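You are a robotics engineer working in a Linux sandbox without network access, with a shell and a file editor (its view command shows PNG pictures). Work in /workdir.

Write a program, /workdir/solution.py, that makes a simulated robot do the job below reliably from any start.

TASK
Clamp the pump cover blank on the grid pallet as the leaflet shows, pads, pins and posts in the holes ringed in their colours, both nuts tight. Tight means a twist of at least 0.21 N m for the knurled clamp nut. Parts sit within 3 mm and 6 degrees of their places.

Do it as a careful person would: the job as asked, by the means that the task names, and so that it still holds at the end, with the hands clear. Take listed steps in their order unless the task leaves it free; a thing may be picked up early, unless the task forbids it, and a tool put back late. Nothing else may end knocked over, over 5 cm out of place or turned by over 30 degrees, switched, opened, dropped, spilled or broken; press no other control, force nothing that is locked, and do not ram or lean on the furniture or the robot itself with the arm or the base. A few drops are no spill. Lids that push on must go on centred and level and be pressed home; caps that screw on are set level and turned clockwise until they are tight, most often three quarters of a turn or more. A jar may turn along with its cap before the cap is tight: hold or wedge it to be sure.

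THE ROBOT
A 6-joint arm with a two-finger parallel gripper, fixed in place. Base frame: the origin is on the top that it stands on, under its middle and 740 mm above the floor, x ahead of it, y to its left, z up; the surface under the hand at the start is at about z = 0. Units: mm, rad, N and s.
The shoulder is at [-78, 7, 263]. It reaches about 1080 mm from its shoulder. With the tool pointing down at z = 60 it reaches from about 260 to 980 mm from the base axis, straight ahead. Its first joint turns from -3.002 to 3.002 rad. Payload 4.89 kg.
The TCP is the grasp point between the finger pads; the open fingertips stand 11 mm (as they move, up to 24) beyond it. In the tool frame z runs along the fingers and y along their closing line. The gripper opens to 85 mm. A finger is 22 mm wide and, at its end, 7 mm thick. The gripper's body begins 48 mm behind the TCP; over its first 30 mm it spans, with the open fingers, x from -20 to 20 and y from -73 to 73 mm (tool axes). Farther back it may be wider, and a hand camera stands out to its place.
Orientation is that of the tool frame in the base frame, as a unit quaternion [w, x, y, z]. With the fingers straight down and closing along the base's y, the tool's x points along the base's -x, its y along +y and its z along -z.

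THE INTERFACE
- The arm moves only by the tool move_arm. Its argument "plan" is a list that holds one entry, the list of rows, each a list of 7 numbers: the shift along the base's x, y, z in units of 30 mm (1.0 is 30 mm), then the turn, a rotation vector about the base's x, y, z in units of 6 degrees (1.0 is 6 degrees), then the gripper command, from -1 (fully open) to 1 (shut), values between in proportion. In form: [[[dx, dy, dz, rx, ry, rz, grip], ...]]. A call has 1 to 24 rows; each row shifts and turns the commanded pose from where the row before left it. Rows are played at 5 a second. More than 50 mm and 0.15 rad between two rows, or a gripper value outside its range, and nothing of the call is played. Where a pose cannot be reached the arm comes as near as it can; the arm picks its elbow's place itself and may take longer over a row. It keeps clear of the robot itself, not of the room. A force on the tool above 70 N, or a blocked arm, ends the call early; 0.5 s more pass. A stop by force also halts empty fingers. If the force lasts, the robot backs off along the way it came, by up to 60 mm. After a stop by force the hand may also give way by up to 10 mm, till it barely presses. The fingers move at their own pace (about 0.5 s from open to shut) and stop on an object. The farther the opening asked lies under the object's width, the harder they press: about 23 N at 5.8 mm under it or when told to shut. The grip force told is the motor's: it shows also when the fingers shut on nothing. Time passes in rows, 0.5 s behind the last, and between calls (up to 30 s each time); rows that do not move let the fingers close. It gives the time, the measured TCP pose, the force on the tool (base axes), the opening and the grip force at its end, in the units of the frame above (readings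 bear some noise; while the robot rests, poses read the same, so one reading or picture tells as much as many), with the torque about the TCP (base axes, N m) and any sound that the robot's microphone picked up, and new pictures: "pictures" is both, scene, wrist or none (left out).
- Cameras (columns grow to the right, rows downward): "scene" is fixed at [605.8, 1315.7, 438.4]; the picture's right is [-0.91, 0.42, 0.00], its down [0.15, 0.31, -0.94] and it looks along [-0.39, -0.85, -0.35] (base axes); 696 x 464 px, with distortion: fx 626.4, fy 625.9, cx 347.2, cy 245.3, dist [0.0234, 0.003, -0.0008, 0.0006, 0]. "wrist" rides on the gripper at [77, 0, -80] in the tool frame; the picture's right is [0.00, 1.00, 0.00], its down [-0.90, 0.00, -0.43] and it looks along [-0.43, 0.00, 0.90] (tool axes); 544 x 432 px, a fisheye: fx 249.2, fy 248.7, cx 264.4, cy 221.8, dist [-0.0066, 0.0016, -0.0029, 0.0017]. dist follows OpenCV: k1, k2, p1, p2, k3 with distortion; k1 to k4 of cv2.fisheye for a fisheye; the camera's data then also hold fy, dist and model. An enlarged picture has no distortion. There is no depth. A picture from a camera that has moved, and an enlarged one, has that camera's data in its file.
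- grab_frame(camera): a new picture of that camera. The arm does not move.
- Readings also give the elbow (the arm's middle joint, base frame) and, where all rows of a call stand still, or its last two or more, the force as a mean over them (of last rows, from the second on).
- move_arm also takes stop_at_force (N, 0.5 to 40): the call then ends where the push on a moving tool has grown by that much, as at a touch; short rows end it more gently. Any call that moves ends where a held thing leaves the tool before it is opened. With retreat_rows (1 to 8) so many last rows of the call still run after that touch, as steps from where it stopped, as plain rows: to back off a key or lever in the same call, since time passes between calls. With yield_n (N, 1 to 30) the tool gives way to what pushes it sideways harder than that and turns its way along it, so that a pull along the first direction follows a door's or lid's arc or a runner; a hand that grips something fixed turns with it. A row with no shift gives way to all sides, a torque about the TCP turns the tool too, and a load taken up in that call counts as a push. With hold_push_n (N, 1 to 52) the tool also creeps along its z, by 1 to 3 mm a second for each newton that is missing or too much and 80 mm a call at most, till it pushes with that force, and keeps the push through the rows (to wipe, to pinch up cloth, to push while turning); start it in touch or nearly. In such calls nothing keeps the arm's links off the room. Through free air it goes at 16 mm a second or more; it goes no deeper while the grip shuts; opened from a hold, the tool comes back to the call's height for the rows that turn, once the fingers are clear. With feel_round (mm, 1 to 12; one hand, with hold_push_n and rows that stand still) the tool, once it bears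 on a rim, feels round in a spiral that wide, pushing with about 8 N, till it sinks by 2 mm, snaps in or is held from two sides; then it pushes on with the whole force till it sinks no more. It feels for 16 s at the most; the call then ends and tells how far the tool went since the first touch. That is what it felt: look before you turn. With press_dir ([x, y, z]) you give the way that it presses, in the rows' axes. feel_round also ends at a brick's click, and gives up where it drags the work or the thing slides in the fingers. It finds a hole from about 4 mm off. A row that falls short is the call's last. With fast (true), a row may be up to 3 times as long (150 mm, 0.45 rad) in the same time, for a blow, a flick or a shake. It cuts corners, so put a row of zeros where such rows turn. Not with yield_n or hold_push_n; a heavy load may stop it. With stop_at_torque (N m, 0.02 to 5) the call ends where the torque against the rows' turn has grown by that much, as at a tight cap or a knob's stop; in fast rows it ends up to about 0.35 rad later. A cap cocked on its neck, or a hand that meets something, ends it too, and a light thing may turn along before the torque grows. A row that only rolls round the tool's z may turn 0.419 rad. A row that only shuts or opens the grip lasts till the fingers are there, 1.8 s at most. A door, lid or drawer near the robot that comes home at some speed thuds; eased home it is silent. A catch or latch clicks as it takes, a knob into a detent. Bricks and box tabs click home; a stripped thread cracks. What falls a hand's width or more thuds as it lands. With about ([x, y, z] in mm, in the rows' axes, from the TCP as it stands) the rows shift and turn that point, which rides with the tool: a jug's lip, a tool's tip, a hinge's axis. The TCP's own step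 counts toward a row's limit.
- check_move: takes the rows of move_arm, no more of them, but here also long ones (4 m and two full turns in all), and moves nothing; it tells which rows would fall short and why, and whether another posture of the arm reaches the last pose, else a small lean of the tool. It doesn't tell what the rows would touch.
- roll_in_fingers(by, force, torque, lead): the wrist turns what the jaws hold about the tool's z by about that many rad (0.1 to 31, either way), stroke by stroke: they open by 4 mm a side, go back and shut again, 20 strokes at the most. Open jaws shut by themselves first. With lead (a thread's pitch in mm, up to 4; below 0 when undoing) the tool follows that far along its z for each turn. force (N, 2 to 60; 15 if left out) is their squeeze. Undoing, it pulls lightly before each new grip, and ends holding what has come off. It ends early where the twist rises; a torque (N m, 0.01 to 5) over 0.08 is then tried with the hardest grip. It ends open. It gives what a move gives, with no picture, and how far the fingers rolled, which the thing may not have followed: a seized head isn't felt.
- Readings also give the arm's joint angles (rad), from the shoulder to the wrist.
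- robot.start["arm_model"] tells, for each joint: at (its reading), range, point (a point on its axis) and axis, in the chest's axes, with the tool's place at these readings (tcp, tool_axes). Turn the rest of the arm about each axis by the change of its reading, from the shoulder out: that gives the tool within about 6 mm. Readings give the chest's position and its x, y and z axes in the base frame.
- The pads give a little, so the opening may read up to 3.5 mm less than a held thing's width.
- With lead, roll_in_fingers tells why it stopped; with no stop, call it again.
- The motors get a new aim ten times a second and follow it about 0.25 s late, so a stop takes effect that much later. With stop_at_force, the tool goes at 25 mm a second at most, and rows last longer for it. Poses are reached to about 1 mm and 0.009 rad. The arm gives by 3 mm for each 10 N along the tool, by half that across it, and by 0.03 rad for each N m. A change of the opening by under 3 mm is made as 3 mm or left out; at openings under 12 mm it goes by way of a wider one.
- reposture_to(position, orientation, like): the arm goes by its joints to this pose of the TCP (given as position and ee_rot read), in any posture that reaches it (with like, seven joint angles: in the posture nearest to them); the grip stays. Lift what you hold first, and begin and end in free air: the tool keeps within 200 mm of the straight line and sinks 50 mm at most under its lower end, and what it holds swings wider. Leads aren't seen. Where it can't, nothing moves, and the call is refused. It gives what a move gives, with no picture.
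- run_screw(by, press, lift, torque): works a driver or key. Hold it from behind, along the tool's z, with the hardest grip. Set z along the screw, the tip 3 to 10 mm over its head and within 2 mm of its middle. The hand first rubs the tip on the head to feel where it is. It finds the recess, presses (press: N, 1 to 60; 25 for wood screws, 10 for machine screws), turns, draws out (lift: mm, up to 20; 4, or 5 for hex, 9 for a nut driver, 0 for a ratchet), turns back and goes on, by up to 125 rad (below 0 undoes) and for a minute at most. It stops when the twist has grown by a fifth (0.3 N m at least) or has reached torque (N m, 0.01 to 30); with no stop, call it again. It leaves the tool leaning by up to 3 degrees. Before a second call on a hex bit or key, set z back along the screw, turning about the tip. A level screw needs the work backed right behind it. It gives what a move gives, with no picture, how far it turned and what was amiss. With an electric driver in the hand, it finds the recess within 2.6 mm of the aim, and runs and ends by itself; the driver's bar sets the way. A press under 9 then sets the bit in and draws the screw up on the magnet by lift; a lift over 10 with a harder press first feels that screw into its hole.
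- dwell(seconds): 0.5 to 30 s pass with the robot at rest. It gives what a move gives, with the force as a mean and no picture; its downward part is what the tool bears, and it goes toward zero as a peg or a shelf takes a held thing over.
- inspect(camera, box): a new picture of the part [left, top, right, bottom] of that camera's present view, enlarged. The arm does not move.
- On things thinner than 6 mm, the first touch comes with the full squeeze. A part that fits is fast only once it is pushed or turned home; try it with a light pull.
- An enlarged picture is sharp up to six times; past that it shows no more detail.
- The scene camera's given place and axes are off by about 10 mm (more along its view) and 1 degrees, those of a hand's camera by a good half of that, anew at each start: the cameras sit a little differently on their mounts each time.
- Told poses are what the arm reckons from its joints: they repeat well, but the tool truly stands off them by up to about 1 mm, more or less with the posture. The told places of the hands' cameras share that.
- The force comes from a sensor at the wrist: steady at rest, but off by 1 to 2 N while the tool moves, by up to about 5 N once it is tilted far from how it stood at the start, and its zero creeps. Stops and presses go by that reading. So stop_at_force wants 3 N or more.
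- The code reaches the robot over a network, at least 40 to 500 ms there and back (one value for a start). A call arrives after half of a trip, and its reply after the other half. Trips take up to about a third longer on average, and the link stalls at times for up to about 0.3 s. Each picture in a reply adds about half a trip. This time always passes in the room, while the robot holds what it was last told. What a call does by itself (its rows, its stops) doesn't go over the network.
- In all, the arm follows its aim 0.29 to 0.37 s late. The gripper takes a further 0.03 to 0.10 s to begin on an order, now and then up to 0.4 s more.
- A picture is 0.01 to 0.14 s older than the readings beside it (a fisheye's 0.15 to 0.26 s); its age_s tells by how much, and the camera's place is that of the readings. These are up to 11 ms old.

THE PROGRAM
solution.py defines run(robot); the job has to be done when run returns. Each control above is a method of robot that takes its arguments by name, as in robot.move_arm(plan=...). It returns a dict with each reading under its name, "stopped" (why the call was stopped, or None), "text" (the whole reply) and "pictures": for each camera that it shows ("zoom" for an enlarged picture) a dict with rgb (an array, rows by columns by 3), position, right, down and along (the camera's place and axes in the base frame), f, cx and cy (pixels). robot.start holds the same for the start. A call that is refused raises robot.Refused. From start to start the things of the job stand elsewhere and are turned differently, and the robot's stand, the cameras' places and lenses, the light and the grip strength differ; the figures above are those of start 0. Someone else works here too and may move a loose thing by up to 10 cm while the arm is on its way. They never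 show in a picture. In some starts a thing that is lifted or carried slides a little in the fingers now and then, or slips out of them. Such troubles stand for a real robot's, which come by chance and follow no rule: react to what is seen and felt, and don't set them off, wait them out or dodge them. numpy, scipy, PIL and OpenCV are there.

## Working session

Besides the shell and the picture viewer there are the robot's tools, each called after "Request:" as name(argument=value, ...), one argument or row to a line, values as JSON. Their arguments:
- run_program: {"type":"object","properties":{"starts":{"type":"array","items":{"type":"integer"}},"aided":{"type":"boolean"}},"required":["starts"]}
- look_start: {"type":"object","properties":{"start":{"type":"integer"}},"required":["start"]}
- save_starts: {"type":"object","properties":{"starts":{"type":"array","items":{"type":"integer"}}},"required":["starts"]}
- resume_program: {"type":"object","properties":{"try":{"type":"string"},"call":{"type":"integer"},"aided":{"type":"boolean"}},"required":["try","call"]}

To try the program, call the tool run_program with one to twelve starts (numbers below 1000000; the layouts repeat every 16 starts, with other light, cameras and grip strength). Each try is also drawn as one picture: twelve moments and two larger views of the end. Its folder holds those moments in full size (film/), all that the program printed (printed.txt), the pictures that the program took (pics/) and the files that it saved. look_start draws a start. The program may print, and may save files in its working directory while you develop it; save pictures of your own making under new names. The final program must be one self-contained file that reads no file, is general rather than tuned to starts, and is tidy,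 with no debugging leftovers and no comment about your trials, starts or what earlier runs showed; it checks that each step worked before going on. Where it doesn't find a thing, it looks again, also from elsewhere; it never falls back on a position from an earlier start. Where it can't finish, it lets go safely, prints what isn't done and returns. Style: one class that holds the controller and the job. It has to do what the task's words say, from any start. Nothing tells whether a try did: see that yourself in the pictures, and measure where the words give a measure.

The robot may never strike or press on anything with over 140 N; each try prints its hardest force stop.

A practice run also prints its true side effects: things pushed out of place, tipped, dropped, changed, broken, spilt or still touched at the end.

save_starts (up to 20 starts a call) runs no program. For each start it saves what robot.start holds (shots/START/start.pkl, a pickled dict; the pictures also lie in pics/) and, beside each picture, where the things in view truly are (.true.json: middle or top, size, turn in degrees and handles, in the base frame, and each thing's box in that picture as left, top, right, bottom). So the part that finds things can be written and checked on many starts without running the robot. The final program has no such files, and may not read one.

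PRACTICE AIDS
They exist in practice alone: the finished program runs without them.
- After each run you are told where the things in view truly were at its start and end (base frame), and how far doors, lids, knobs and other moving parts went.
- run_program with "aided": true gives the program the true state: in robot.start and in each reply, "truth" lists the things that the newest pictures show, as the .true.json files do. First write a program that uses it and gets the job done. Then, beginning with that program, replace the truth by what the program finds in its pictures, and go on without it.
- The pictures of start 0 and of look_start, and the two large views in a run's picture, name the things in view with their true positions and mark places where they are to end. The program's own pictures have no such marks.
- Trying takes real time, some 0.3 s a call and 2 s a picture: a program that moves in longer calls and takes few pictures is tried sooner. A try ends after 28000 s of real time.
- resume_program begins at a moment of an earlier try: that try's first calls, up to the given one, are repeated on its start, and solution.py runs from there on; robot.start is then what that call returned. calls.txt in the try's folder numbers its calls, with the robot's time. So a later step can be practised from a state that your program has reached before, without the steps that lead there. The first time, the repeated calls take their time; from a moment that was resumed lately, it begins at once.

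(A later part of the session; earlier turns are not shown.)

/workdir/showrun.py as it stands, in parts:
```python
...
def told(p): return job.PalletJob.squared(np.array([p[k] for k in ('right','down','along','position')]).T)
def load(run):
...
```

View /workdir/t.png

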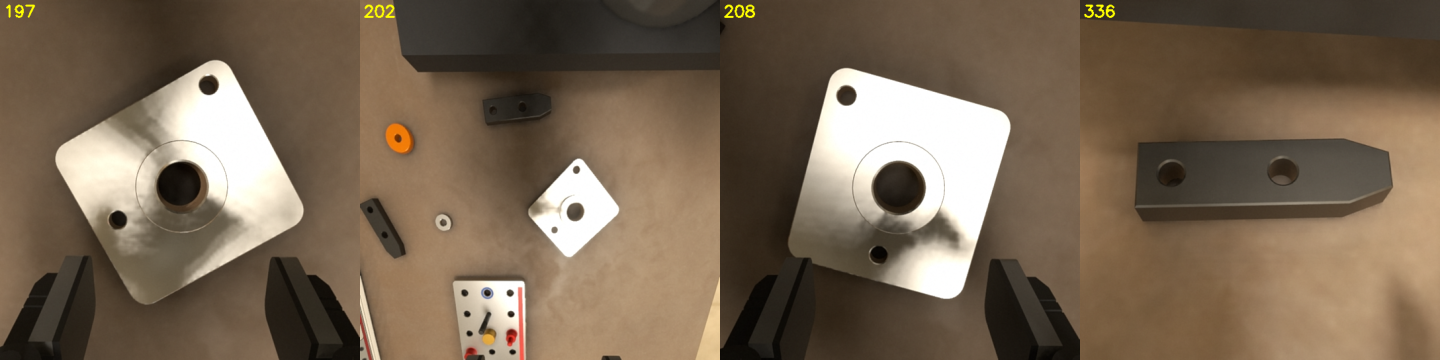

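```bash
cd /workdir && cmp job.py solution.py && echo same && grep -n "^import\|^from\|^class\|^def \|open(\|truth\|pickle" solution.py; tail -5 solution.py
```

```text
same
6:from itertools import product
7:from types import SimpleNamespace as Record
9:import cv2
10:import numpy as np
11:from scipy.fft import fft2, ifft2
12:from scipy.ndimage import gaussian_filter1d
13:from scipy.optimize import least_squares
14:from scipy.spatial.transform import Rotation
71:class PalletJob:
1767:def run(robot):
        self.withdraw()


def run(robot):
    PalletJob(robot).run()
```

Request:
run_program(
  starts=[5012,5013,5014,5015,5016,5017,5018,5019,5020,5021,5022,5023],
)

```text
start 5012: the program ran to its end; ended at 1327 s after 465 calls; force stops 0; side effects: none; picture: runs/047_start5012/film.png
truly, at the start (base frame, mm): rest pad middle [647.0, 240.0, 16.0], turned 159.0 degrees; rest pad middle [625.0, 156.0, 16.0], turned -54.0 degrees; rest pad middle [755.0, 504.0, 16.0], turned -127.0 degrees; locating pin middle [610.0, 528.0, 24.0], turned 174.0 degrees; locating pin middle [788.0, 292.0, 24.0], turned 168.0 degrees; heel post middle [673.0, 196.0, 26.0], turned 157.0 degrees; heel post middle [681.0, 265.0, 26.0], turned -160.0 degrees; pump cover blank middle [197.0, 128.0, 17.0], turned -115.0 degrees; clamp arm middle [326.0, -23.0, 8.0], turned 77.0 degrees; thick washer middle [370.0, 299.0, 5.0], turned -165.0 degrees; clamp arm middle [174.0, -140.0, 8.0], turned -127.0 degrees; thick washer middle [589.0, 123.0, 5.0], turned -178.0 degrees; knurled clamp nut middle [289.0, -169.0, 7.0], turned -89.0 degrees; knurled clamp nut middle [396.0, -74.0, 7.0], turned 148.0 degrees; grid pallet middle [440.0, 197.0, 42.0], turned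 -135.0 degrees; pallet leaflet middle [661.0, -41.0, 133.0], turned -141.0 degrees
truly, at the end (base frame, mm): rest pad middle [441.0, 244.0, 22.0], turned -55.0 degrees; locating pin middle [392.0, 195.0, 30.0], turned -132.0 degrees; heel post middle [367.0, 121.0, 32.0], turned 172.0 degrees; heel post middle [516.0, 269.0, 32.0], turned -141.0 degrees; pump cover blank middle [441.0, 195.0, 55.0], turned -135.0 degrees; clamp arm middle [495.0, 248.0, 58.0], turned 45.0 degrees; thick washer middle [392.0, 145.0, 71.0], turned 165.0 degrees; clamp arm middle [388.0, 141.0, 58.0], turned -135.0 degrees; thick washer middle [491.0, 243.0, 71.0], turned -163.0 degrees; knurled clamp nut middle [392.0, 145.0, 83.0], turned -152.0 degrees; knurled clamp nut middle [491.0, 244.0, 83.0], turned 22.0 degrees; grid pallet middle [439.0, 197.0, 42.0], turned -135.0 degrees; pallet leaflet middle [661.0, -41.0, 133.0], turned -141.0 degrees; pin holder middle [643.0, 361.0, 9.0], turned -135.0 degrees
Setback with the pad: a move ended early: stopped in row 11: the held thing left the tool; the commanded pose is now the measured one.
Setback with the arm: a move ended early: stopped in row 5: the held thing left the tool; the commanded pose is now the measured one.
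The blank is clamped and both nuts are tight.

start 5013: the program ran to its end; ended at 1076 s after 376 calls; force stops 0; side effects: none; picture: runs/047_start5013/film.png
truly, at the start (base frame, mm): rest pad middle [294.0, -391.0, 16.0], turned 110.0 degrees; rest pad middle [353.0, -392.0, 16.0], turned -106.0 degrees; rest pad middle [298.0, -251.0, 16.0], turned -55.0 degrees; locating pin middle [316.0, -175.0, 24.0], turned -83.0 degrees; locating pin middle [58.0, -480.0, 24.0], turned -102.0 degrees; heel post middle [37.0, -524.0, 26.0], turned -121.0 degrees; heel post middle [301.0, -136.0, 26.0], turned -159.0 degrees; pump cover blank middle [176.0, -710.0, 17.0], turned -111.0 degrees; clamp arm middle [88.0, -808.0, 8.0], turned 4.0 degrees; thick washer middle [164.0, -893.0, 5.0], turned -166.0 degrees; clamp arm middle [328.0, -778.0, 8.0], turned 73.0 degrees; thick washer middle [292.0, -515.0, 5.0], turned -102.0 degrees; knurled clamp nut middle [343.0, -590.0, 7.0], turned 27.0 degrees; knurled clamp nut middle [383.0, -839.0, 7.0], turned 0.0 degrees; grid pallet middle [172.0, -500.0, 42.0], turned -90.0 degrees; pallet leaflet middle [501.0, -456.0, 133.0], turned -87.0 degrees
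truly, at the end (base frame, mm): rest pad middle [140.0, -465.0, 22.0], turned 95.0 degrees; rest pad middle [175.0, -535.0, 22.0], turned -82.0 degrees; locating pin middle [140.0, -535.0, 30.0], turned -57.0 degrees; heel post middle [175.0, -605.0, 32.0], turned 164.0 degrees; heel post middle [175.0, -395.0, 32.0], turned -113.0 degrees; pump cover blank middle [175.0, -499.0, 55.0], turned -90.0 degrees; clamp arm middle [176.0, -575.0, 58.0], turned -90.0 degrees; thick washer middle [176.0, -569.0, 71.0], turned -166.0 degrees; clamp arm middle [175.0, -424.0, 58.0], turned 90.0 degrees; thick washer middle [176.0, -430.0, 71.0], turned -118.0 degrees; knurled clamp nut middle [175.0, -430.0, 83.0], turned -157.0 degrees; knurled clamp nut middle [175.0, -570.0, 83.0], turned -108.0 degrees; grid pallet middle [172.0, -500.0, 42.0], turned -90.0 degrees; pallet leaflet middle [501.0, -456.0, 133.0], turned -87.0 degrees; pin holder middle [200.0, -240.0, 9.0], turned -90.0 degrees
Setback with the pad: the fingers did not get the pad.
The blank is clamped and both nuts are tight.

start 5014: the program ran to its end; ended at 1200 s after 442 calls; force stops 0; side effects: none; picture: runs/047_start5014/film.png
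truly, at the start (base frame, mm): rest pad middle [604.0, -211.0, 16.0], turned -73.0 degrees; rest pad middle [723.0, -363.0, 16.0], turned -41.0 degrees; rest pad middle [740.0, 32.0, 16.0], turned -14.0 degrees; locating pin middle [764.0, -278.0, 24.0], turned 108.0 degrees; locating pin middle [863.0, -75.0, 24.0], turned -77.0 degrees; heel post middle [717.0, -265.0, 26.0], turned 156.0 degrees; heel post middle [561.0, -275.0, 26.0], turned 112.0 degrees; pump cover blank middle [234.0, -136.0, 17.0], turned 153.0 degrees; clamp arm middle [382.0, -257.0, 8.0], turned -39.0 degrees; thick washer middle [418.0, -30.0, 5.0], turned -120.0 degrees; clamp arm middle [93.0, -290.0, 8.0], turned 11.0 degrees; thick washer middle [315.0, -255.0, 5.0], turned -22.0 degrees; knurled clamp nut middle [524.0, -222.0, 7.0], turned -119.0 degrees; knurled clamp nut middle [459.0, -257.0, 7.0], turned -97.0 degrees; pallet leaflet middle [443.0, -418.0, 133.0], turned 177.0 degrees; grid pallet middle [500.0, -122.0, 42.0], turned 180.0 degrees
truly, at the end (base frame, mm): rest pad middle [535.0, -90.0, 22.0], turned -29.0 degrees; locating pin middle [465.0, -90.0, 30.0], turned -32.0 degrees; heel post middle [395.0, -124.0, 32.0], turned 141.0 degrees; heel post middle [605.0, -124.0, 32.0], turned 112.0 degrees; pump cover blank middle [500.0, -125.0, 55.0], turned -180.0 degrees; clamp arm middle [576.0, -125.0, 58.0], turned 0.0 degrees; thick washer middle [570.0, -124.0, 71.0], turned -121.0 degrees; clamp arm middle [424.0, -124.0, 58.0], turned -180.0 degrees; thick washer middle [430.0, -124.0, 71.0], turned 5.0 degrees; knurled clamp nut middle [430.0, -124.0, 83.0], turned 80.0 degrees; knurled clamp nut middle [570.0, -124.0, 83.0], turned -117.0 degrees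; grid pallet middle [500.0, -121.0, 42.0], turned 180.0 degrees; pallet leaflet middle [443.0, -418.0, 133.0], turned 177.0 degrees; pin holder middle [760.0, -150.0, 9.0], turned 180.0 degrees
Setback with the arm: the fingers did not get the arm.
Setback with the arm: a move ended early: stopped in row 7: the held thing left the tool; the commanded pose is now the measured one.
The blank is clamped and both nuts are tight.

start 5015: the program ran to its end; ended at 991 s after 359 calls; force stops 0; side effects: none; picture: runs/047_start5015/film.png
truly, at the start (base frame, mm): rest pad middle [737.0, -157.0, 16.0], turned -45.0 degrees; rest pad middle [600.0, -361.0, 16.0], turned -59.0 degrees; rest pad middle [693.0, -135.0, 16.0], turned -168.0 degrees; locating pin middle [486.0, -323.0, 24.0], turned 91.0 degrees; locating pin middle [587.0, -310.0, 24.0], turned 115.0 degrees; heel post middle [795.0, -163.0, 26.0], turned 149.0 degrees; heel post middle [645.0, -179.0, 26.0], turned 21.0 degrees; pump cover blank middle [210.0, -141.0, 17.0], turned 164.0 degrees; clamp arm middle [76.0, -262.0, 8.0], turned -65.0 degrees; thick washer middle [464.0, -365.0, 5.0], turned 173.0 degrees; clamp arm middle [146.0, -458.0, 8.0], turned 102.0 degrees; thick washer middle [307.0, -338.0, 5.0], turned 99.0 degrees; knurled clamp nut middle [256.0, -247.0, 7.0], turned 178.0 degrees; knurled clamp nut middle [195.0, -350.0, 7.0], turned -168.0 degrees; grid pallet middle [450.0, -222.0, 42.0], turned 180.0 degrees; pin holder middle [710.0, -250.0, 9.0], turned 180.0 degrees
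truly, at the end (base frame, mm): rest pad middle [415.0, -224.0, 22.0], turned -135.0 degrees; rest pad middle [485.0, -189.0, 22.0], turned 177.0 degrees; locating pin middle [415.0, -189.0, 30.0], turned 175.0 degrees; heel post middle [345.0, -224.0, 32.0], turned 118.0 degrees; heel post middle [555.0, -224.0, 32.0], turned 6.0 degrees; pump cover blank middle [450.0, -225.0, 55.0], turned 180.0 degrees; clamp arm middle [374.0, -224.0, 58.0], turned 180.0 degrees; thick washer middle [380.0, -224.0, 71.0], turned 172.0 degrees; clamp arm middle [526.0, -224.0, 58.0], turned -1.0 degrees; thick washer middle [520.0, -224.0, 71.0], turned 129.0 degrees; knurled clamp nut middle [520.0, -224.0, 83.0], turned 154.0 degrees; knurled clamp nut middle [380.0, -224.0, 83.0], turned 56.0 degrees; grid pallet middle [450.0, -221.0, 42.0], turned 180.0 degrees; pallet leaflet middle [443.0, -554.0, 133.0], turned -176.0 degrees; pin holder middle [710.0, -250.0, 9.0], turned 180.0 degrees
The blank is clamped and both nuts are tight.

start 5016: the program ran to its end; ended at 1210 s after 434 calls; force stops 0; side effects: none; picture: runs/047_start5016/film.png
truly, at the start (base frame, mm): rest pad middle [404.0, 337.0, 16.0], turned 3.0 degrees; rest pad middle [565.0, 332.0, 10.0], turned 45.0 degrees; rest pad middle [440.0, -11.0, 16.0], turned -107.0 degrees; locating pin middle [668.0, 175.0, 24.0], turned -119.0 degrees; locating pin middle [330.0, 259.0, 24.0], turned -118.0 degrees; heel post middle [615.0, 151.0, 26.0], turned 35.0 degrees; heel post middle [549.0, 8.0, 26.0], turned -109.0 degrees; pump cover blank middle [247.0, -44.0, 17.0], turned -150.0 degrees; clamp arm middle [415.0, -80.0, 8.0], turned -49.0 degrees; thick washer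 middle [380.0, -129.0, 5.0], turned -94.0 degrees; clamp arm middle [196.0, -173.0, 8.0], turned -14.0 degrees; thick washer middle [334.0, -245.0, 5.0], turned -45.0 degrees; knurled clamp nut middle [279.0, 178.0, 7.0], turned 49.0 degrees; knurled clamp nut middle [327.0, -185.0, 7.0], turned -157.0 degrees; grid pallet middle [440.0, 126.0, 42.0], turned -135.0 degrees; pin holder middle [650.0, 307.0, 9.0], turned -133.0 degrees
truly, at the end (base frame, mm): rest pad middle [441.0, 173.0, 22.0], turned -27.0 degrees; rest pad middle [416.0, 99.0, 22.0], turned -118.0 degrees; rest pad middle [491.0, 124.0, 22.0], turned -93.0 degrees; locating pin middle [392.0, 124.0, 30.0], turned -74.0 degrees; locating pin middle [466.0, 99.0, 30.0], turned -150.0 degrees; heel post middle [516.0, 198.0, 32.0], turned 65.0 degrees; heel post middle [367.0, 50.0, 32.0], turned -78.0 degrees; pump cover blank middle [441.0, 125.0, 55.0], turned -135.0 degrees; clamp arm middle [496.0, 178.0, 58.0], turned 45.0 degrees; thick washer middle [491.0, 174.0, 71.0], turned -49.0 degrees; clamp arm middle [388.0, 71.0, 58.0], turned -135.0 degrees; thick washer middle [391.0, 75.0, 71.0], turned 15.0 degrees; knurled clamp nut middle [392.0, 75.0, 83.0], turned -108.0 degrees; knurled clamp nut middle [491.0, 173.0, 83.0], turned 92.0 degrees; grid pallet middle [439.0, 126.0, 42.0], turned -135.0 degrees; pallet leaflet middle [646.0, -81.0, 133.0], turned -135.0 degrees
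The blank is clamped and both nuts are tight.

start 5017: the program ran to its end; ended at 1031 s after 381 calls; force stops 0; side effects: none; picture: runs/047_start5017/film.png
truly, at the start (base frame, mm): rest pad middle [786.0, 248.0, 16.0], turned -4.0 degrees; rest pad middle [579.0, 64.0, 16.0], turned 155.0 degrees; rest pad middle [481.0, 28.0, 16.0], turned 20.0 degrees; locating pin middle [528.0, 74.0, 24.0], turned 63.0 degrees; locating pin middle [651.0, 89.0, 24.0], turned 114.0 degrees; heel post middle [403.0, 293.0, 26.0], turned 84.0 degrees; heel post middle [707.0, 316.0, 26.0], turned 168.0 degrees; pump cover blank middle [251.0, -115.0, 17.0], turned -137.0 degrees; clamp arm middle [374.0, -267.0, 8.0], turned -169.0 degrees; thick washer middle [366.0, -125.0, 5.0], turned -167.0 degrees; clamp arm middle [171.0, -240.0, 8.0], turned -45.0 degrees; thick washer middle [559.0, -2.0, 5.0], turned 119.0 degrees; knurled clamp nut middle [238.0, -239.0, 7.0], turned -31.0 degrees; knurled clamp nut middle [389.0, -82.0, 7.0], turned 140.0 degrees; grid pallet middle [404.0, 90.0, 42.0], turned -135.0 degrees; pallet leaflet middle [624.0, -133.0, 133.0], turned -135.0 degrees
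truly, at the end (base frame, mm): rest pad middle [381.0, 64.0, 22.0], turned 41.0 degrees; rest pad middle [406.0, 138.0, 22.0], turned 170.0 degrees; locating pin middle [356.0, 89.0, 30.0], turned 38.0 degrees; heel post middle [480.0, 163.0, 32.0], turned 129.0 degrees; heel post middle [332.0, 15.0, 32.0], turned 152.0 degrees; pump cover blank middle [406.0, 89.0, 55.0], turned -135.0 degrees; clamp arm middle [460.0, 142.0, 58.0], turned 45.0 degrees; thick washer middle [357.0, 40.0, 71.0], turned -136.0 degrees; clamp arm middle [353.0, 35.0, 58.0], turned -135.0 degrees; thick washer middle [456.0, 139.0, 71.0], turned 134.0 degrees; knurled clamp nut middle [356.0, 39.0, 83.0], turned -140.0 degrees; knurled clamp nut middle [455.0, 138.0, 83.0], turned 112.0 degrees; grid pallet middle [404.0, 91.0, 42.0], turned -135.0 degrees; pallet leaflet middle [624.0, -133.0, 133.0], turned -135.0 degrees; pin holder middle [608.0, 254.0, 9.0], turned -135.0 degrees
The blank is clamped and both nuts are tight.

start 5018: the program ran to its end; ended at 942 s after 353 calls; force stops 0; side effects: none; picture: runs/047_start5018/film.png
truly, at the start (base frame, mm): rest pad middle [856.0, -55.0, 16.0], turned 108.0 degrees; rest pad middle [553.0, -305.0, 16.0], turned -97.0 degrees; rest pad middle [594.0, -331.0, 16.0], turned -20.0 degrees; locating pin middle [610.0, -274.0, 24.0], turned 93.0 degrees; locating pin middle [635.0, -310.0, 24.0], turned -105.0 degrees; heel post middle [771.0, -13.0, 26.0], turned 133.0 degrees; heel post middle [542.0, -259.0, 26.0], turned 113.0 degrees; pump cover blank middle [279.0, -96.0, 17.0], turned 167.0 degrees; clamp arm middle [168.0, -70.0, 8.0], turned -98.0 degrees; thick washer middle [424.0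, -290.0, 5.0], turned -68.0 degrees; clamp arm middle [201.0, -427.0, 8.0], turned -131.0 degrees; thick washer middle [483.0, -62.0, 5.0], turned 92.0 degrees; knurled clamp nut middle [478.0, -286.0, 7.0], turned 133.0 degrees; knurled clamp nut middle [265.0, -232.0, 7.0], turned 171.0 degrees
truly, at the end (base frame, mm): rest pad middle [535.0, -139.0, 22.0], turned 26.0 degrees; locating pin middle [465.0, -139.0, 30.0], turned -45.0 degrees; heel post middle [395.0, -174.0, 32.0], turned 117.0 degrees; heel post middle [605.0, -174.0, 32.0], turned 129.0 degrees; pump cover blank middle [500.0, -174.0, 55.0], turned 180.0 degrees; clamp arm middle [424.0, -174.0, 58.0], turned -180.0 degrees; thick washer middle [570.0, -174.0, 71.0], turned -55.0 degrees; clamp arm middle [576.0, -175.0, 58.0], turned 0.0 degrees; thick washer middle [430.0, -175.0, 71.0], turned 76.0 degrees; knurled clamp nut middle [570.0, -174.0, 83.0], turned -5.0 degrees; knurled clamp nut middle [430.0, -174.0, 83.0], turned 34.0 degrees; grid pallet middle [500.0, -171.0, 42.0], turned 180.0 degrees; pallet leaflet middle [467.0, -465.0, 133.0], turned 180.0 degrees; pin holder middle [760.0, -200.0, 9.0], turned 180.0 degrees
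The blank is clamped and both nuts are tight.

start 5019: the program ran to its end; ended at 1291 s after 405 calls; force stops 0; side effects: none; picture: runs/047_start5019/film.png
truly, at the start (base frame, mm): rest pad middle [886.0, -241.0, 16.0], turned -86.0 degrees; rest pad middle [578.0, 13.0, 16.0], turned 143.0 degrees; rest pad middle [729.0, -397.0, 16.0], turned -179.0 degrees; locating pin middle [781.0, -333.0, 24.0], turned 139.0 degrees; locating pin middle [636.0, -265.0, 24.0], turned -86.0 degrees; heel post middle [691.0, -37.0, 26.0], turned -142.0 degrees; heel post middle [286.0, -226.0, 26.0], turned 175.0 degrees; pump cover blank middle [232.0, -124.0, 17.0], turned -139.0 degrees; clamp arm middle [212.0, -280.0, 8.0], turned 88.0 degrees; thick washer middle [589.0, -292.0, 5.0], turned -131.0 degrees; clamp arm middle [81.0, -263.0, 8.0], turned -87.0 degrees; thick washer middle [449.0, -281.0, 5.0], turned 26.0 degrees; knurled clamp nut middle [198.0, -422.0, 7.0], turned 15.0 degrees; knurled clamp nut middle [133.0, -269.0, 7.0], turned -79.0 degrees; pallet leaflet middle [473.0, -479.0, 133.0], turned 178.0 degrees; grid pallet middle [500.0, -172.0, 42.0], turned 180.0 degrees
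truly, at the end (base frame, mm): rest pad middle [535.0, -139.0, 22.0], turned 159.0 degrees; rest pad middle [465.0, -174.0, 22.0], turned -179.0 degrees; locating pin middle [465.0, -139.0, 30.0], turned -145.0 degrees; locating pin middle [500.0, -209.0, 30.0], turned -86.0 degrees; heel post middle [605.0, -174.0, 32.0], turned -141.0 degrees; heel post middle [395.0, -174.0, 32.0], turned -142.0 degrees; pump cover blank middle [501.0, -175.0, 55.0], turned 180.0 degrees; clamp arm middle [576.0, -175.0, 58.0], turned 0.0 degrees; thick washer middle [430.0, -175.0, 71.0], turned -131.0 degrees; clamp arm middle [425.0, -174.0, 58.0], turned -180.0 degrees; thick washer middle [570.0, -175.0, 71.0], turned 42.0 degrees; knurled clamp nut middle [570.0, -174.0, 83.0], turned -52.0 degrees; knurled clamp nut middle [430.0, -174.0, 83.0], turned -63.0 degrees; grid pallet middle [500.0, -171.0, 42.0], turned -180.0 degrees; pallet leaflet middle [473.0, -479.0, 133.0], turned 178.0 degrees; pin holder middle [760.0, -200.0, 9.0], turned 180.0 degrees
The blank is clamped and both nuts are tight.

start 5020: the program ran to its end; ended at 1174 s after 443 calls; force stops 0; side effects: none; picture: runs/047_start5020/film.png
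truly, at the start (base frame, mm): rest pad middle [486.0, -101.0, 16.0], turned -134.0 degrees; rest pad middle [532.0, -309.0, 16.0], turned 58.0 degrees; rest pad middle [710.0, -367.0, 16.0], turned 18.0 degrees; locating pin middle [568.0, -380.0, 24.0], turned -115.0 degrees; locating pin middle [613.0, -118.0, 24.0], turned 163.0 degrees; heel post middle [549.0, -228.0, 13.0], turned -42.0 degrees; heel post middle [665.0, -384.0, 26.0], turned 13.0 degrees; pump cover blank middle [195.0, -220.0, 17.0], turned -169.0 degrees; clamp arm middle [101.0, -401.0, 8.0], turned 178.0 degrees; thick washer middle [321.0, -354.0, 5.0], turned 134.0 degrees; clamp arm middle [75.0, -239.0, 8.0], turned 167.0 degrees; thick washer middle [470.0, -354.0, 5.0], turned -118.0 degrees; knurled clamp nut middle [228.0, -380.0, 7.0], turned 169.0 degrees; knurled clamp nut middle [390.0, -324.0, 7.0], turned 147.0 degrees; pallet leaflet middle [375.0, -520.0, 133.0], turned 180.0 degrees; grid pallet middle [400.0, -222.0, 42.0], turned 180.0 degrees
truly, at the end (base frame, mm): rest pad middle [435.0, -189.0, 22.0], turned -104.0 degrees; rest pad middle [365.0, -224.0, 22.0], turned -57.0 degrees; locating pin middle [365.0, -189.0, 30.0], turned -166.0 degrees; heel post middle [295.0, -224.0, 32.0], turned 49.0 degrees; heel post middle [505.0, -225.0, 32.0], turned 14.0 degrees; pump cover blank middle [399.0, -224.0, 55.0], turned 180.0 degrees; clamp arm middle [476.0, -225.0, 58.0], turned 0.0 degrees; thick washer middle [469.0, -225.0, 71.0], turned 164.0 degrees; clamp arm middle [324.0, -224.0, 58.0], turned 180.0 degrees; thick washer middle [330.0, -224.0, 71.0], turned -118.0 degrees; knurled clamp nut middle [330.0, -224.0, 83.0], turned 11.0 degrees;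 knurled clamp nut middle [470.0, -224.0, 83.0], turned -10.0 degrees; grid pallet middle [400.0, -221.0, 42.0], turned 180.0 degrees; pallet leaflet middle [374.0, -524.0, 133.0], turned -179.0 degrees; pin holder middle [660.0, -250.0, 9.0], turned 180.0 degrees
Setback with the post: the post does not show in its seat.
Setback with the nut: the nut is no longer where it was.
The blank is clamped and both nuts are tight.

start 5021: the program ran to its end; ended at 1085 s after 394 calls; force stops 0; side effects: none; picture: runs/047_start5021/film.png
truly, at the start (base frame, mm): rest pad middle [584.0, -69.0, 16.0], turned 12.0 degrees; rest pad middle [832.0, -269.0, 16.0], turned 61.0 degrees; rest pad middle [661.0, -352.0, 16.0], turned 147.0 degrees; locating pin middle [454.0, -126.0, 24.0], turned 132.0 degrees; locating pin middle [403.0, -387.0, 24.0], turned -69.0 degrees; heel post middle [576.0, -359.0, 26.0], turned 113.0 degrees; heel post middle [754.0, -334.0, 26.0], turned -29.0 degrees; pump cover blank middle [196.0, -178.0, 17.0], turned -147.0 degrees; clamp arm middle [83.0, -263.0, 8.0], turned -124.0 degrees; thick washer middle [373.0, -338.0, 5.0], turned 7.0 degrees; clamp arm middle [-52.0, -277.0, 8.0], turned -177.0 degrees; thick washer middle [220.0, -427.0, 5.0], turned 177.0 degrees; knurled clamp nut middle [492.0, -390.0, 7.0], turned -31.0 degrees; knurled clamp nut middle [203.0, -293.0, 7.0], turned -21.0 degrees; grid pallet middle [400.0, -222.0, 42.0], turned 180.0 degrees; pin holder middle [660.0, -250.0, 9.0], turned 180.0 degrees
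truly, at the end (base frame, mm): rest pad middle [435.0, -189.0, 22.0], turned -18.0 degrees; rest pad middle [365.0, -223.0, 22.0], turned 131.0 degrees; locating pin middle [365.0, -188.0, 30.0], turned -167.0 degrees; heel post middle [505.0, -224.0, 32.0], turned 143.0 degrees; heel post middle [295.0, -223.0, 32.0], turned -29.0 degrees; pump cover blank middle [400.0, -223.0, 55.0], turned -180.0 degrees; clamp arm middle [324.0, -224.0, 58.0], turned -180.0 degrees; thick washer middle [469.0, -223.0, 71.0], turned 21.0 degrees; clamp arm middle [475.0, -224.0, 58.0], turned 0.0 degrees; thick washer middle [330.0, -223.0, 71.0], turned -152.0 degrees; knurled clamp nut middle [470.0, -224.0, 83.0], turned -179.0 degrees; knurled clamp nut middle [330.0, -224.0, 83.0], turned -126.0 degrees; grid pallet middle [400.0, -221.0, 42.0], turned 180.0 degrees; pallet leaflet middle [467.0, -528.0, 133.0], turned -179.0 degrees; pin holder middle [660.0, -250.0, 9.0], turned 180.0 degrees
The blank is clamped and both nuts are tight.

start 5022: the program ran to its end; ended at 997 s after 373 calls; force stops 0; side effects: none; picture: runs/047_start5022/film.png
truly, at the start (base frame, mm): rest pad middle [465.0, -72.0, 16.0], turned 62.0 degrees; rest pad middle [477.0, -132.0, 16.0], turned -11.0 degrees; rest pad middle [832.0, -176.0, 16.0], turned -38.0 degrees; locating pin middle [752.0, -105.0, 24.0], turned -151.0 degrees; locating pin middle [568.0, -397.0, 24.0], turned 163.0 degrees; heel post middle [594.0, -303.0, 26.0], turned 162.0 degrees; heel post middle [602.0, -123.0, 26.0], turned 126.0 degrees; pump cover blank middle [219.0, -192.0, 17.0], turned 178.0 degrees; clamp arm middle [236.0, -298.0, 8.0], turned -89.0 degrees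; thick washer middle [389.0, -356.0, 5.0], turned -104.0 degrees; clamp arm middle [7.0, -280.0, 8.0], turned 137.0 degrees; thick washer middle [537.0, -344.0, 5.0], turned 68.0 degrees; knurled clamp nut middle [130.0, -346.0, 7.0], turned 11.0 degrees; knurled clamp nut middle [224.0, -422.0, 7.0], turned 4.0 degrees; grid pallet middle [450.0, -222.0, 42.0], turned 180.0 degrees; pallet leaflet middle [485.0, -544.0, 133.0], turned 178.0 degrees
truly, at the end (base frame, mm): rest pad middle [415.0, -224.0, 22.0], turned -43.0 degrees; rest pad middle [485.0, -190.0, 22.0], turned -11.0 degrees; locating pin middle [415.0, -189.0, 30.0], turned -120.0 degrees; heel post middle [555.0, -224.0, 32.0], turned 162.0 degrees; heel post middle [345.0, -224.0, 32.0], turned 111.0 degrees; pump cover blank middle [451.0, -224.0, 55.0], turned 180.0 degrees; clamp arm middle [525.0, -225.0, 58.0], turned 0.0 degrees; thick washer middle [380.0, -224.0, 71.0], turned -89.0 degrees; clamp arm middle [374.0, -225.0, 58.0], turned 180.0 degrees; thick washer middle [519.0, -224.0, 71.0], turned 84.0 degrees; knurled clamp nut middle [380.0, -224.0, 83.0], turned -69.0 degrees; knurled clamp nut middle [520.0, -224.0, 83.0], turned -126.0 degrees; grid pallet middle [450.0, -221.0, 42.0], turned 180.0 degrees; pallet leaflet middle [485.0, -544.0, 133.0], turned 178.0 degrees; pin holder middle [710.0, -250.0, 9.0], turned 180.0 degrees
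The blank is clamped and both nuts are tight.

start 5023: the program ran to its end; ended at 1025 s after 368 calls; force stops 0; side effects: none; picture: runs/047_start5023/film.png
truly, at the start (base frame, mm): rest pad middle [569.0, 208.0, 16.0], turned -85.0 degrees; rest pad middle [503.0, 173.0, 16.0], turned 29.0 degrees; rest pad middle [358.0, 447.0, 16.0], turned -99.0 degrees; locating pin middle [484.0, 506.0, 24.0], turned 126.0 degrees; locating pin middle [438.0, 439.0, 24.0], turned 177.0 degrees; heel post middle [548.0, 605.0, 26.0], turned 131.0 degrees; heel post middle [411.0, 367.0, 26.0], turned -63.0 degrees; pump cover blank middle [194.0, 115.0, 17.0], turned -129.0 degrees; clamp arm middle [373.0, 25.0, 8.0], turned 89.0 degrees; thick washer middle [634.0, 243.0, 5.0], turned 81.0 degrees; clamp arm middle [282.0, -32.0, 8.0], turned 116.0 degrees; thick washer middle [442.0, 80.0, 5.0], turned 10.0 degrees; knurled clamp nut middle [264.0, -196.0, 7.0], turned -60.0 degrees; knurled clamp nut middle [257.0, 237.0, 7.0], turned 131.0 degrees; pallet leaflet middle [612.0, -7.0, 133.0], turned -128.0 degrees
truly, at the end (base frame, mm): rest pad middle [406.0, 280.0, 22.0], turned -69.0 degrees; rest pad middle [456.0, 230.0, 22.0], turned 15.0 degrees; locating pin middle [357.0, 230.0, 30.0], turned 156.0 degrees; locating pin middle [431.0, 205.0, 30.0], turned 146.0 degrees; heel post middle [332.0, 156.0, 32.0], turned 115.0 degrees; heel post middle [481.0, 304.0, 32.0], turned -79.0 degrees; pump cover blank middle [406.0, 230.0, 55.0], turned -135.0 degrees; clamp arm middle [460.0, 283.0, 58.0], turned 45.0 degrees; thick washer middle [456.0, 279.0, 71.0], turned 95.0 degrees; clamp arm middle [352.0, 176.0,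 58.0], turned -135.0 degrees; thick washer middle [356.0, 180.0, 71.0], turned 24.0 degrees; knurled clamp nut middle [357.0, 181.0, 83.0], turned -133.0 degrees; knurled clamp nut middle [456.0, 279.0, 83.0], turned -47.0 degrees; grid pallet middle [404.0, 232.0, 42.0], turned -135.0 degrees; pallet leaflet middle [612.0, -7.0, 133.0], turned -128.0 degrees; pin holder middle [608.0, 396.0, 9.0], turned -135.0 degrees
The blank is clamped and both nuts are tight.
```

View /workdir/runs/047_start5020/film.png

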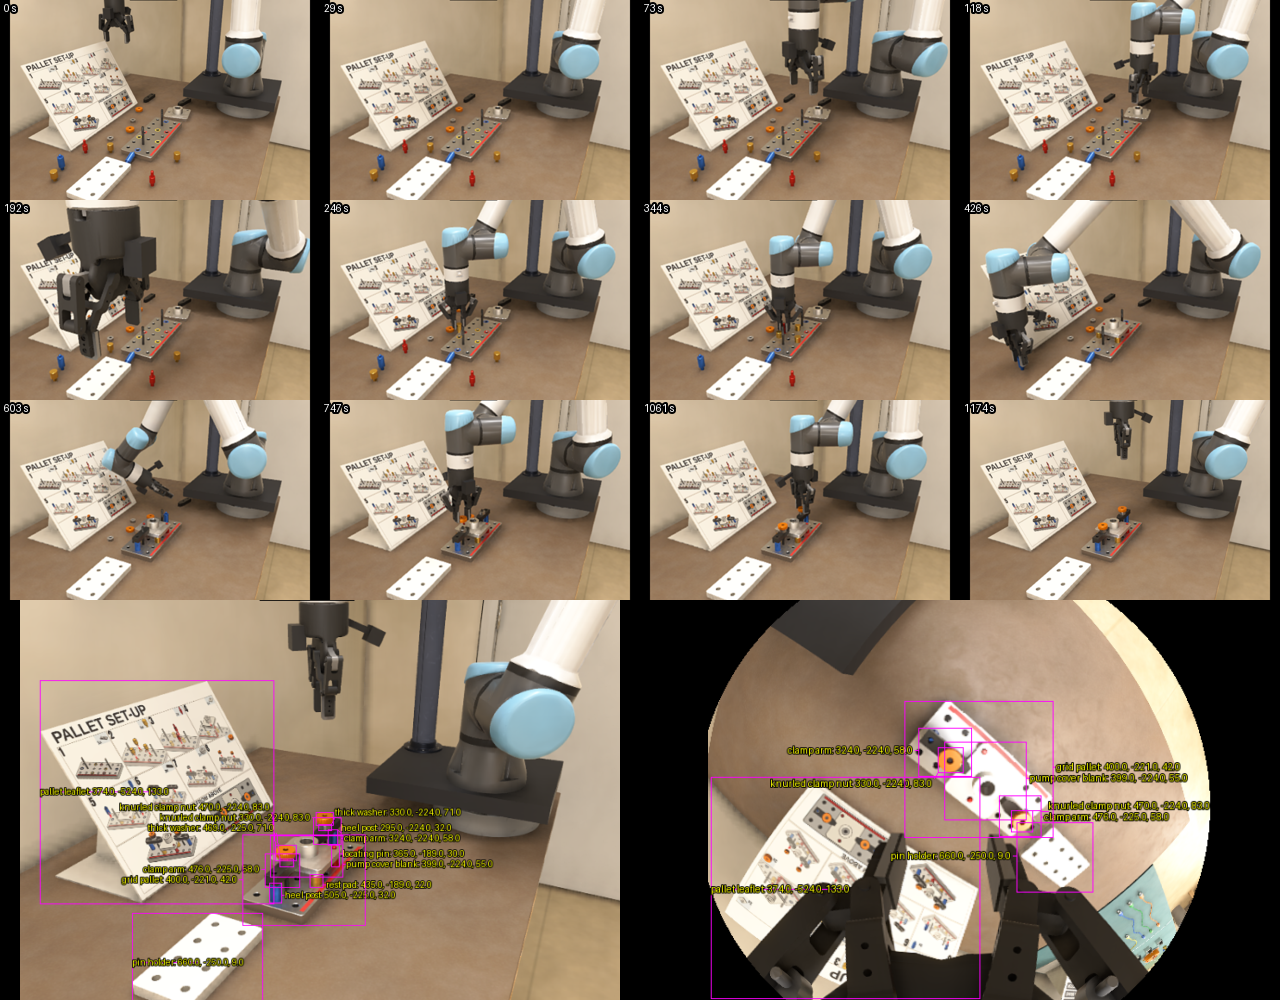

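```bash
cd /workdir && cat > t_u6.py <<'EOF'
from showrun import *
import glob
d='runs/047_start5020'
T={int(l.split()[0]):l.split()[1] for l in open(d+'/calls.txt') if l[0].isdigit()}
for f in sorted(glob.glob(d+'/pics/*_zoom.json'),key=lambda f:int(f.split('/')[-1].split('_')[0])):
    pic=json.load(open(f)); i=int(f.split('/')[-1].split('_')[0])
    c=told(pic); r=c[:3,:3]@[(272-pic['cx'])/pic['f'],(272-pic['cy'])/pic['f'],1]; hit=c[:3,3]+r*(20-c[2,3])/r[2]
    if i>66: print(i,hit[:2].round().astype(int).tolist(),c[:3,3].round().astype(int).tolist(),end=' | ')
EOF
python3 t_u6.py; grep -v "move_arm$\|check_move$\|inspect$" runs/047_start5020/calls.txt | head -20
```

```text
68 [446, -301] [307, -244, 218] | 72 [405, -285] [399, -264, 405] | 76 [570, -246] [566, -248, 274] | 79 [558, -251] [554, -346, 244] | 83 [569, -248] [651, -201, 254] | 88 [64, -239] [86, -244, 405] | 93 [628, -299] [645, -284, 405] | 97 [373, 0] [380, 20, 405] | 102 [885, -126] [880, -105, 406] | 106 [695, -561] [701, -540, 406] | 111 [-104, -471] [78, -464, 388] | 118 [532, -316] [478, -364, 190] | 126 [425, -279] [380, -315, 156] | 132 [436, -264] [381, -314, 197] | 138 [487, -107] [448, -168, 190] | 145 [442, -210] [435, -267, 156] | 153 [439, -192] [436, -267, 197] | 159 [714, -372] [711, -445, 190] | 168 [348, -237] [291, -246, 156] | 174 [363, -230] [290, -244, 196] | 180 [568, -384] [502, -418, 191] | 187 [383, -272] [325, -280, 155] | 194 [402, -264] [325, -280, 195] | 199 [615, -122] [560, -173, 190] | 207 [367, -210] [345, -264, 156] | 213 [369, -190] [345, -264, 196] | 219 [190, -225] [156, -218, 204] | 227 [381, -229] [348, -211, 206] | 233 [406, -232] [346, -210, 242] | 238 [662, -388] [590, -365, 198] | 246 [486, -228] [430, -206, 163] | 252 [504, -229] [430, -205, 204] | 258 [539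, -232] [424, -228, 157] | 266 [301, -165] [284, -264, 183] | 275 [291, -219] [280, -280, 216] | 278 [376, -192] [385, -200, 315] | 281 [278, -204] [283, -202, 274] | 284 [278, -201] [283, -302, 262] | 287 [267, -215] [371, -212, 263] | 294 [303, -211] [252, -381, 122] | 302 [319, -162] [277, -258, 191] | 311 [292, -219] [274, -264, 230] | 316 [110, -398] [187, -403, 178] | 325 [471, -233] [389, -225, 210] | 331 [491, -230] [389, -226, 228] | 337 [73, -244] [148, -313, 176] | 346 [572, -57] [580, -142, 161] | 357 [576, -85] [579, -11, 179] | 365 [319, -235] [240, -225, 209] | 371 [339, -230] [239, -224, 228] | 377 [311, -358] [244, -355, 176] | 384 [478, -232] [403, -265, 208] | 390 [488, -220] [404, -264, 243] | 395 [461, -360] [396, -374, 177] | 403 [334, -234] [256, -247, 209] | 409 [349, -226] [256, -244, 242] | 414 [386, -334] [336, -380, 177] | 422 [480, -227] [431, -292, 208] | 435 [475, -248] [436, -155, 254] | 440 [228, -369] [249, -305, 177] | 443 [194, -241] [200, -266, 406] | 448 [264, -297] [249, -231, 178] | 455 [323, -232] [292, -160, 210] | 470 [341, -247] [282, -166, 252] | 475 [492, -236] [396, -207, 253] | 481 [460, -247] [485, -149, 253] | 486 [348, -241] [265, -187, 253] | 491 [340, -245] [281, -166, 252] | 4 5.8 s grab_frame
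8 17.1 s grab_frame
13 31.8 s grab_frame
18 45.1 s grab_frame
384 820.1 s roll_in_fingers
385 889.8 s roll_in_fingers
415 999.1 s roll_in_fingers
416 1061.4 s roll_in_fingers
417 1081.6 s roll_in_fingers
429 1139.6 s roll_in_fingers
439 1168.8 s roll_in_fingers
```

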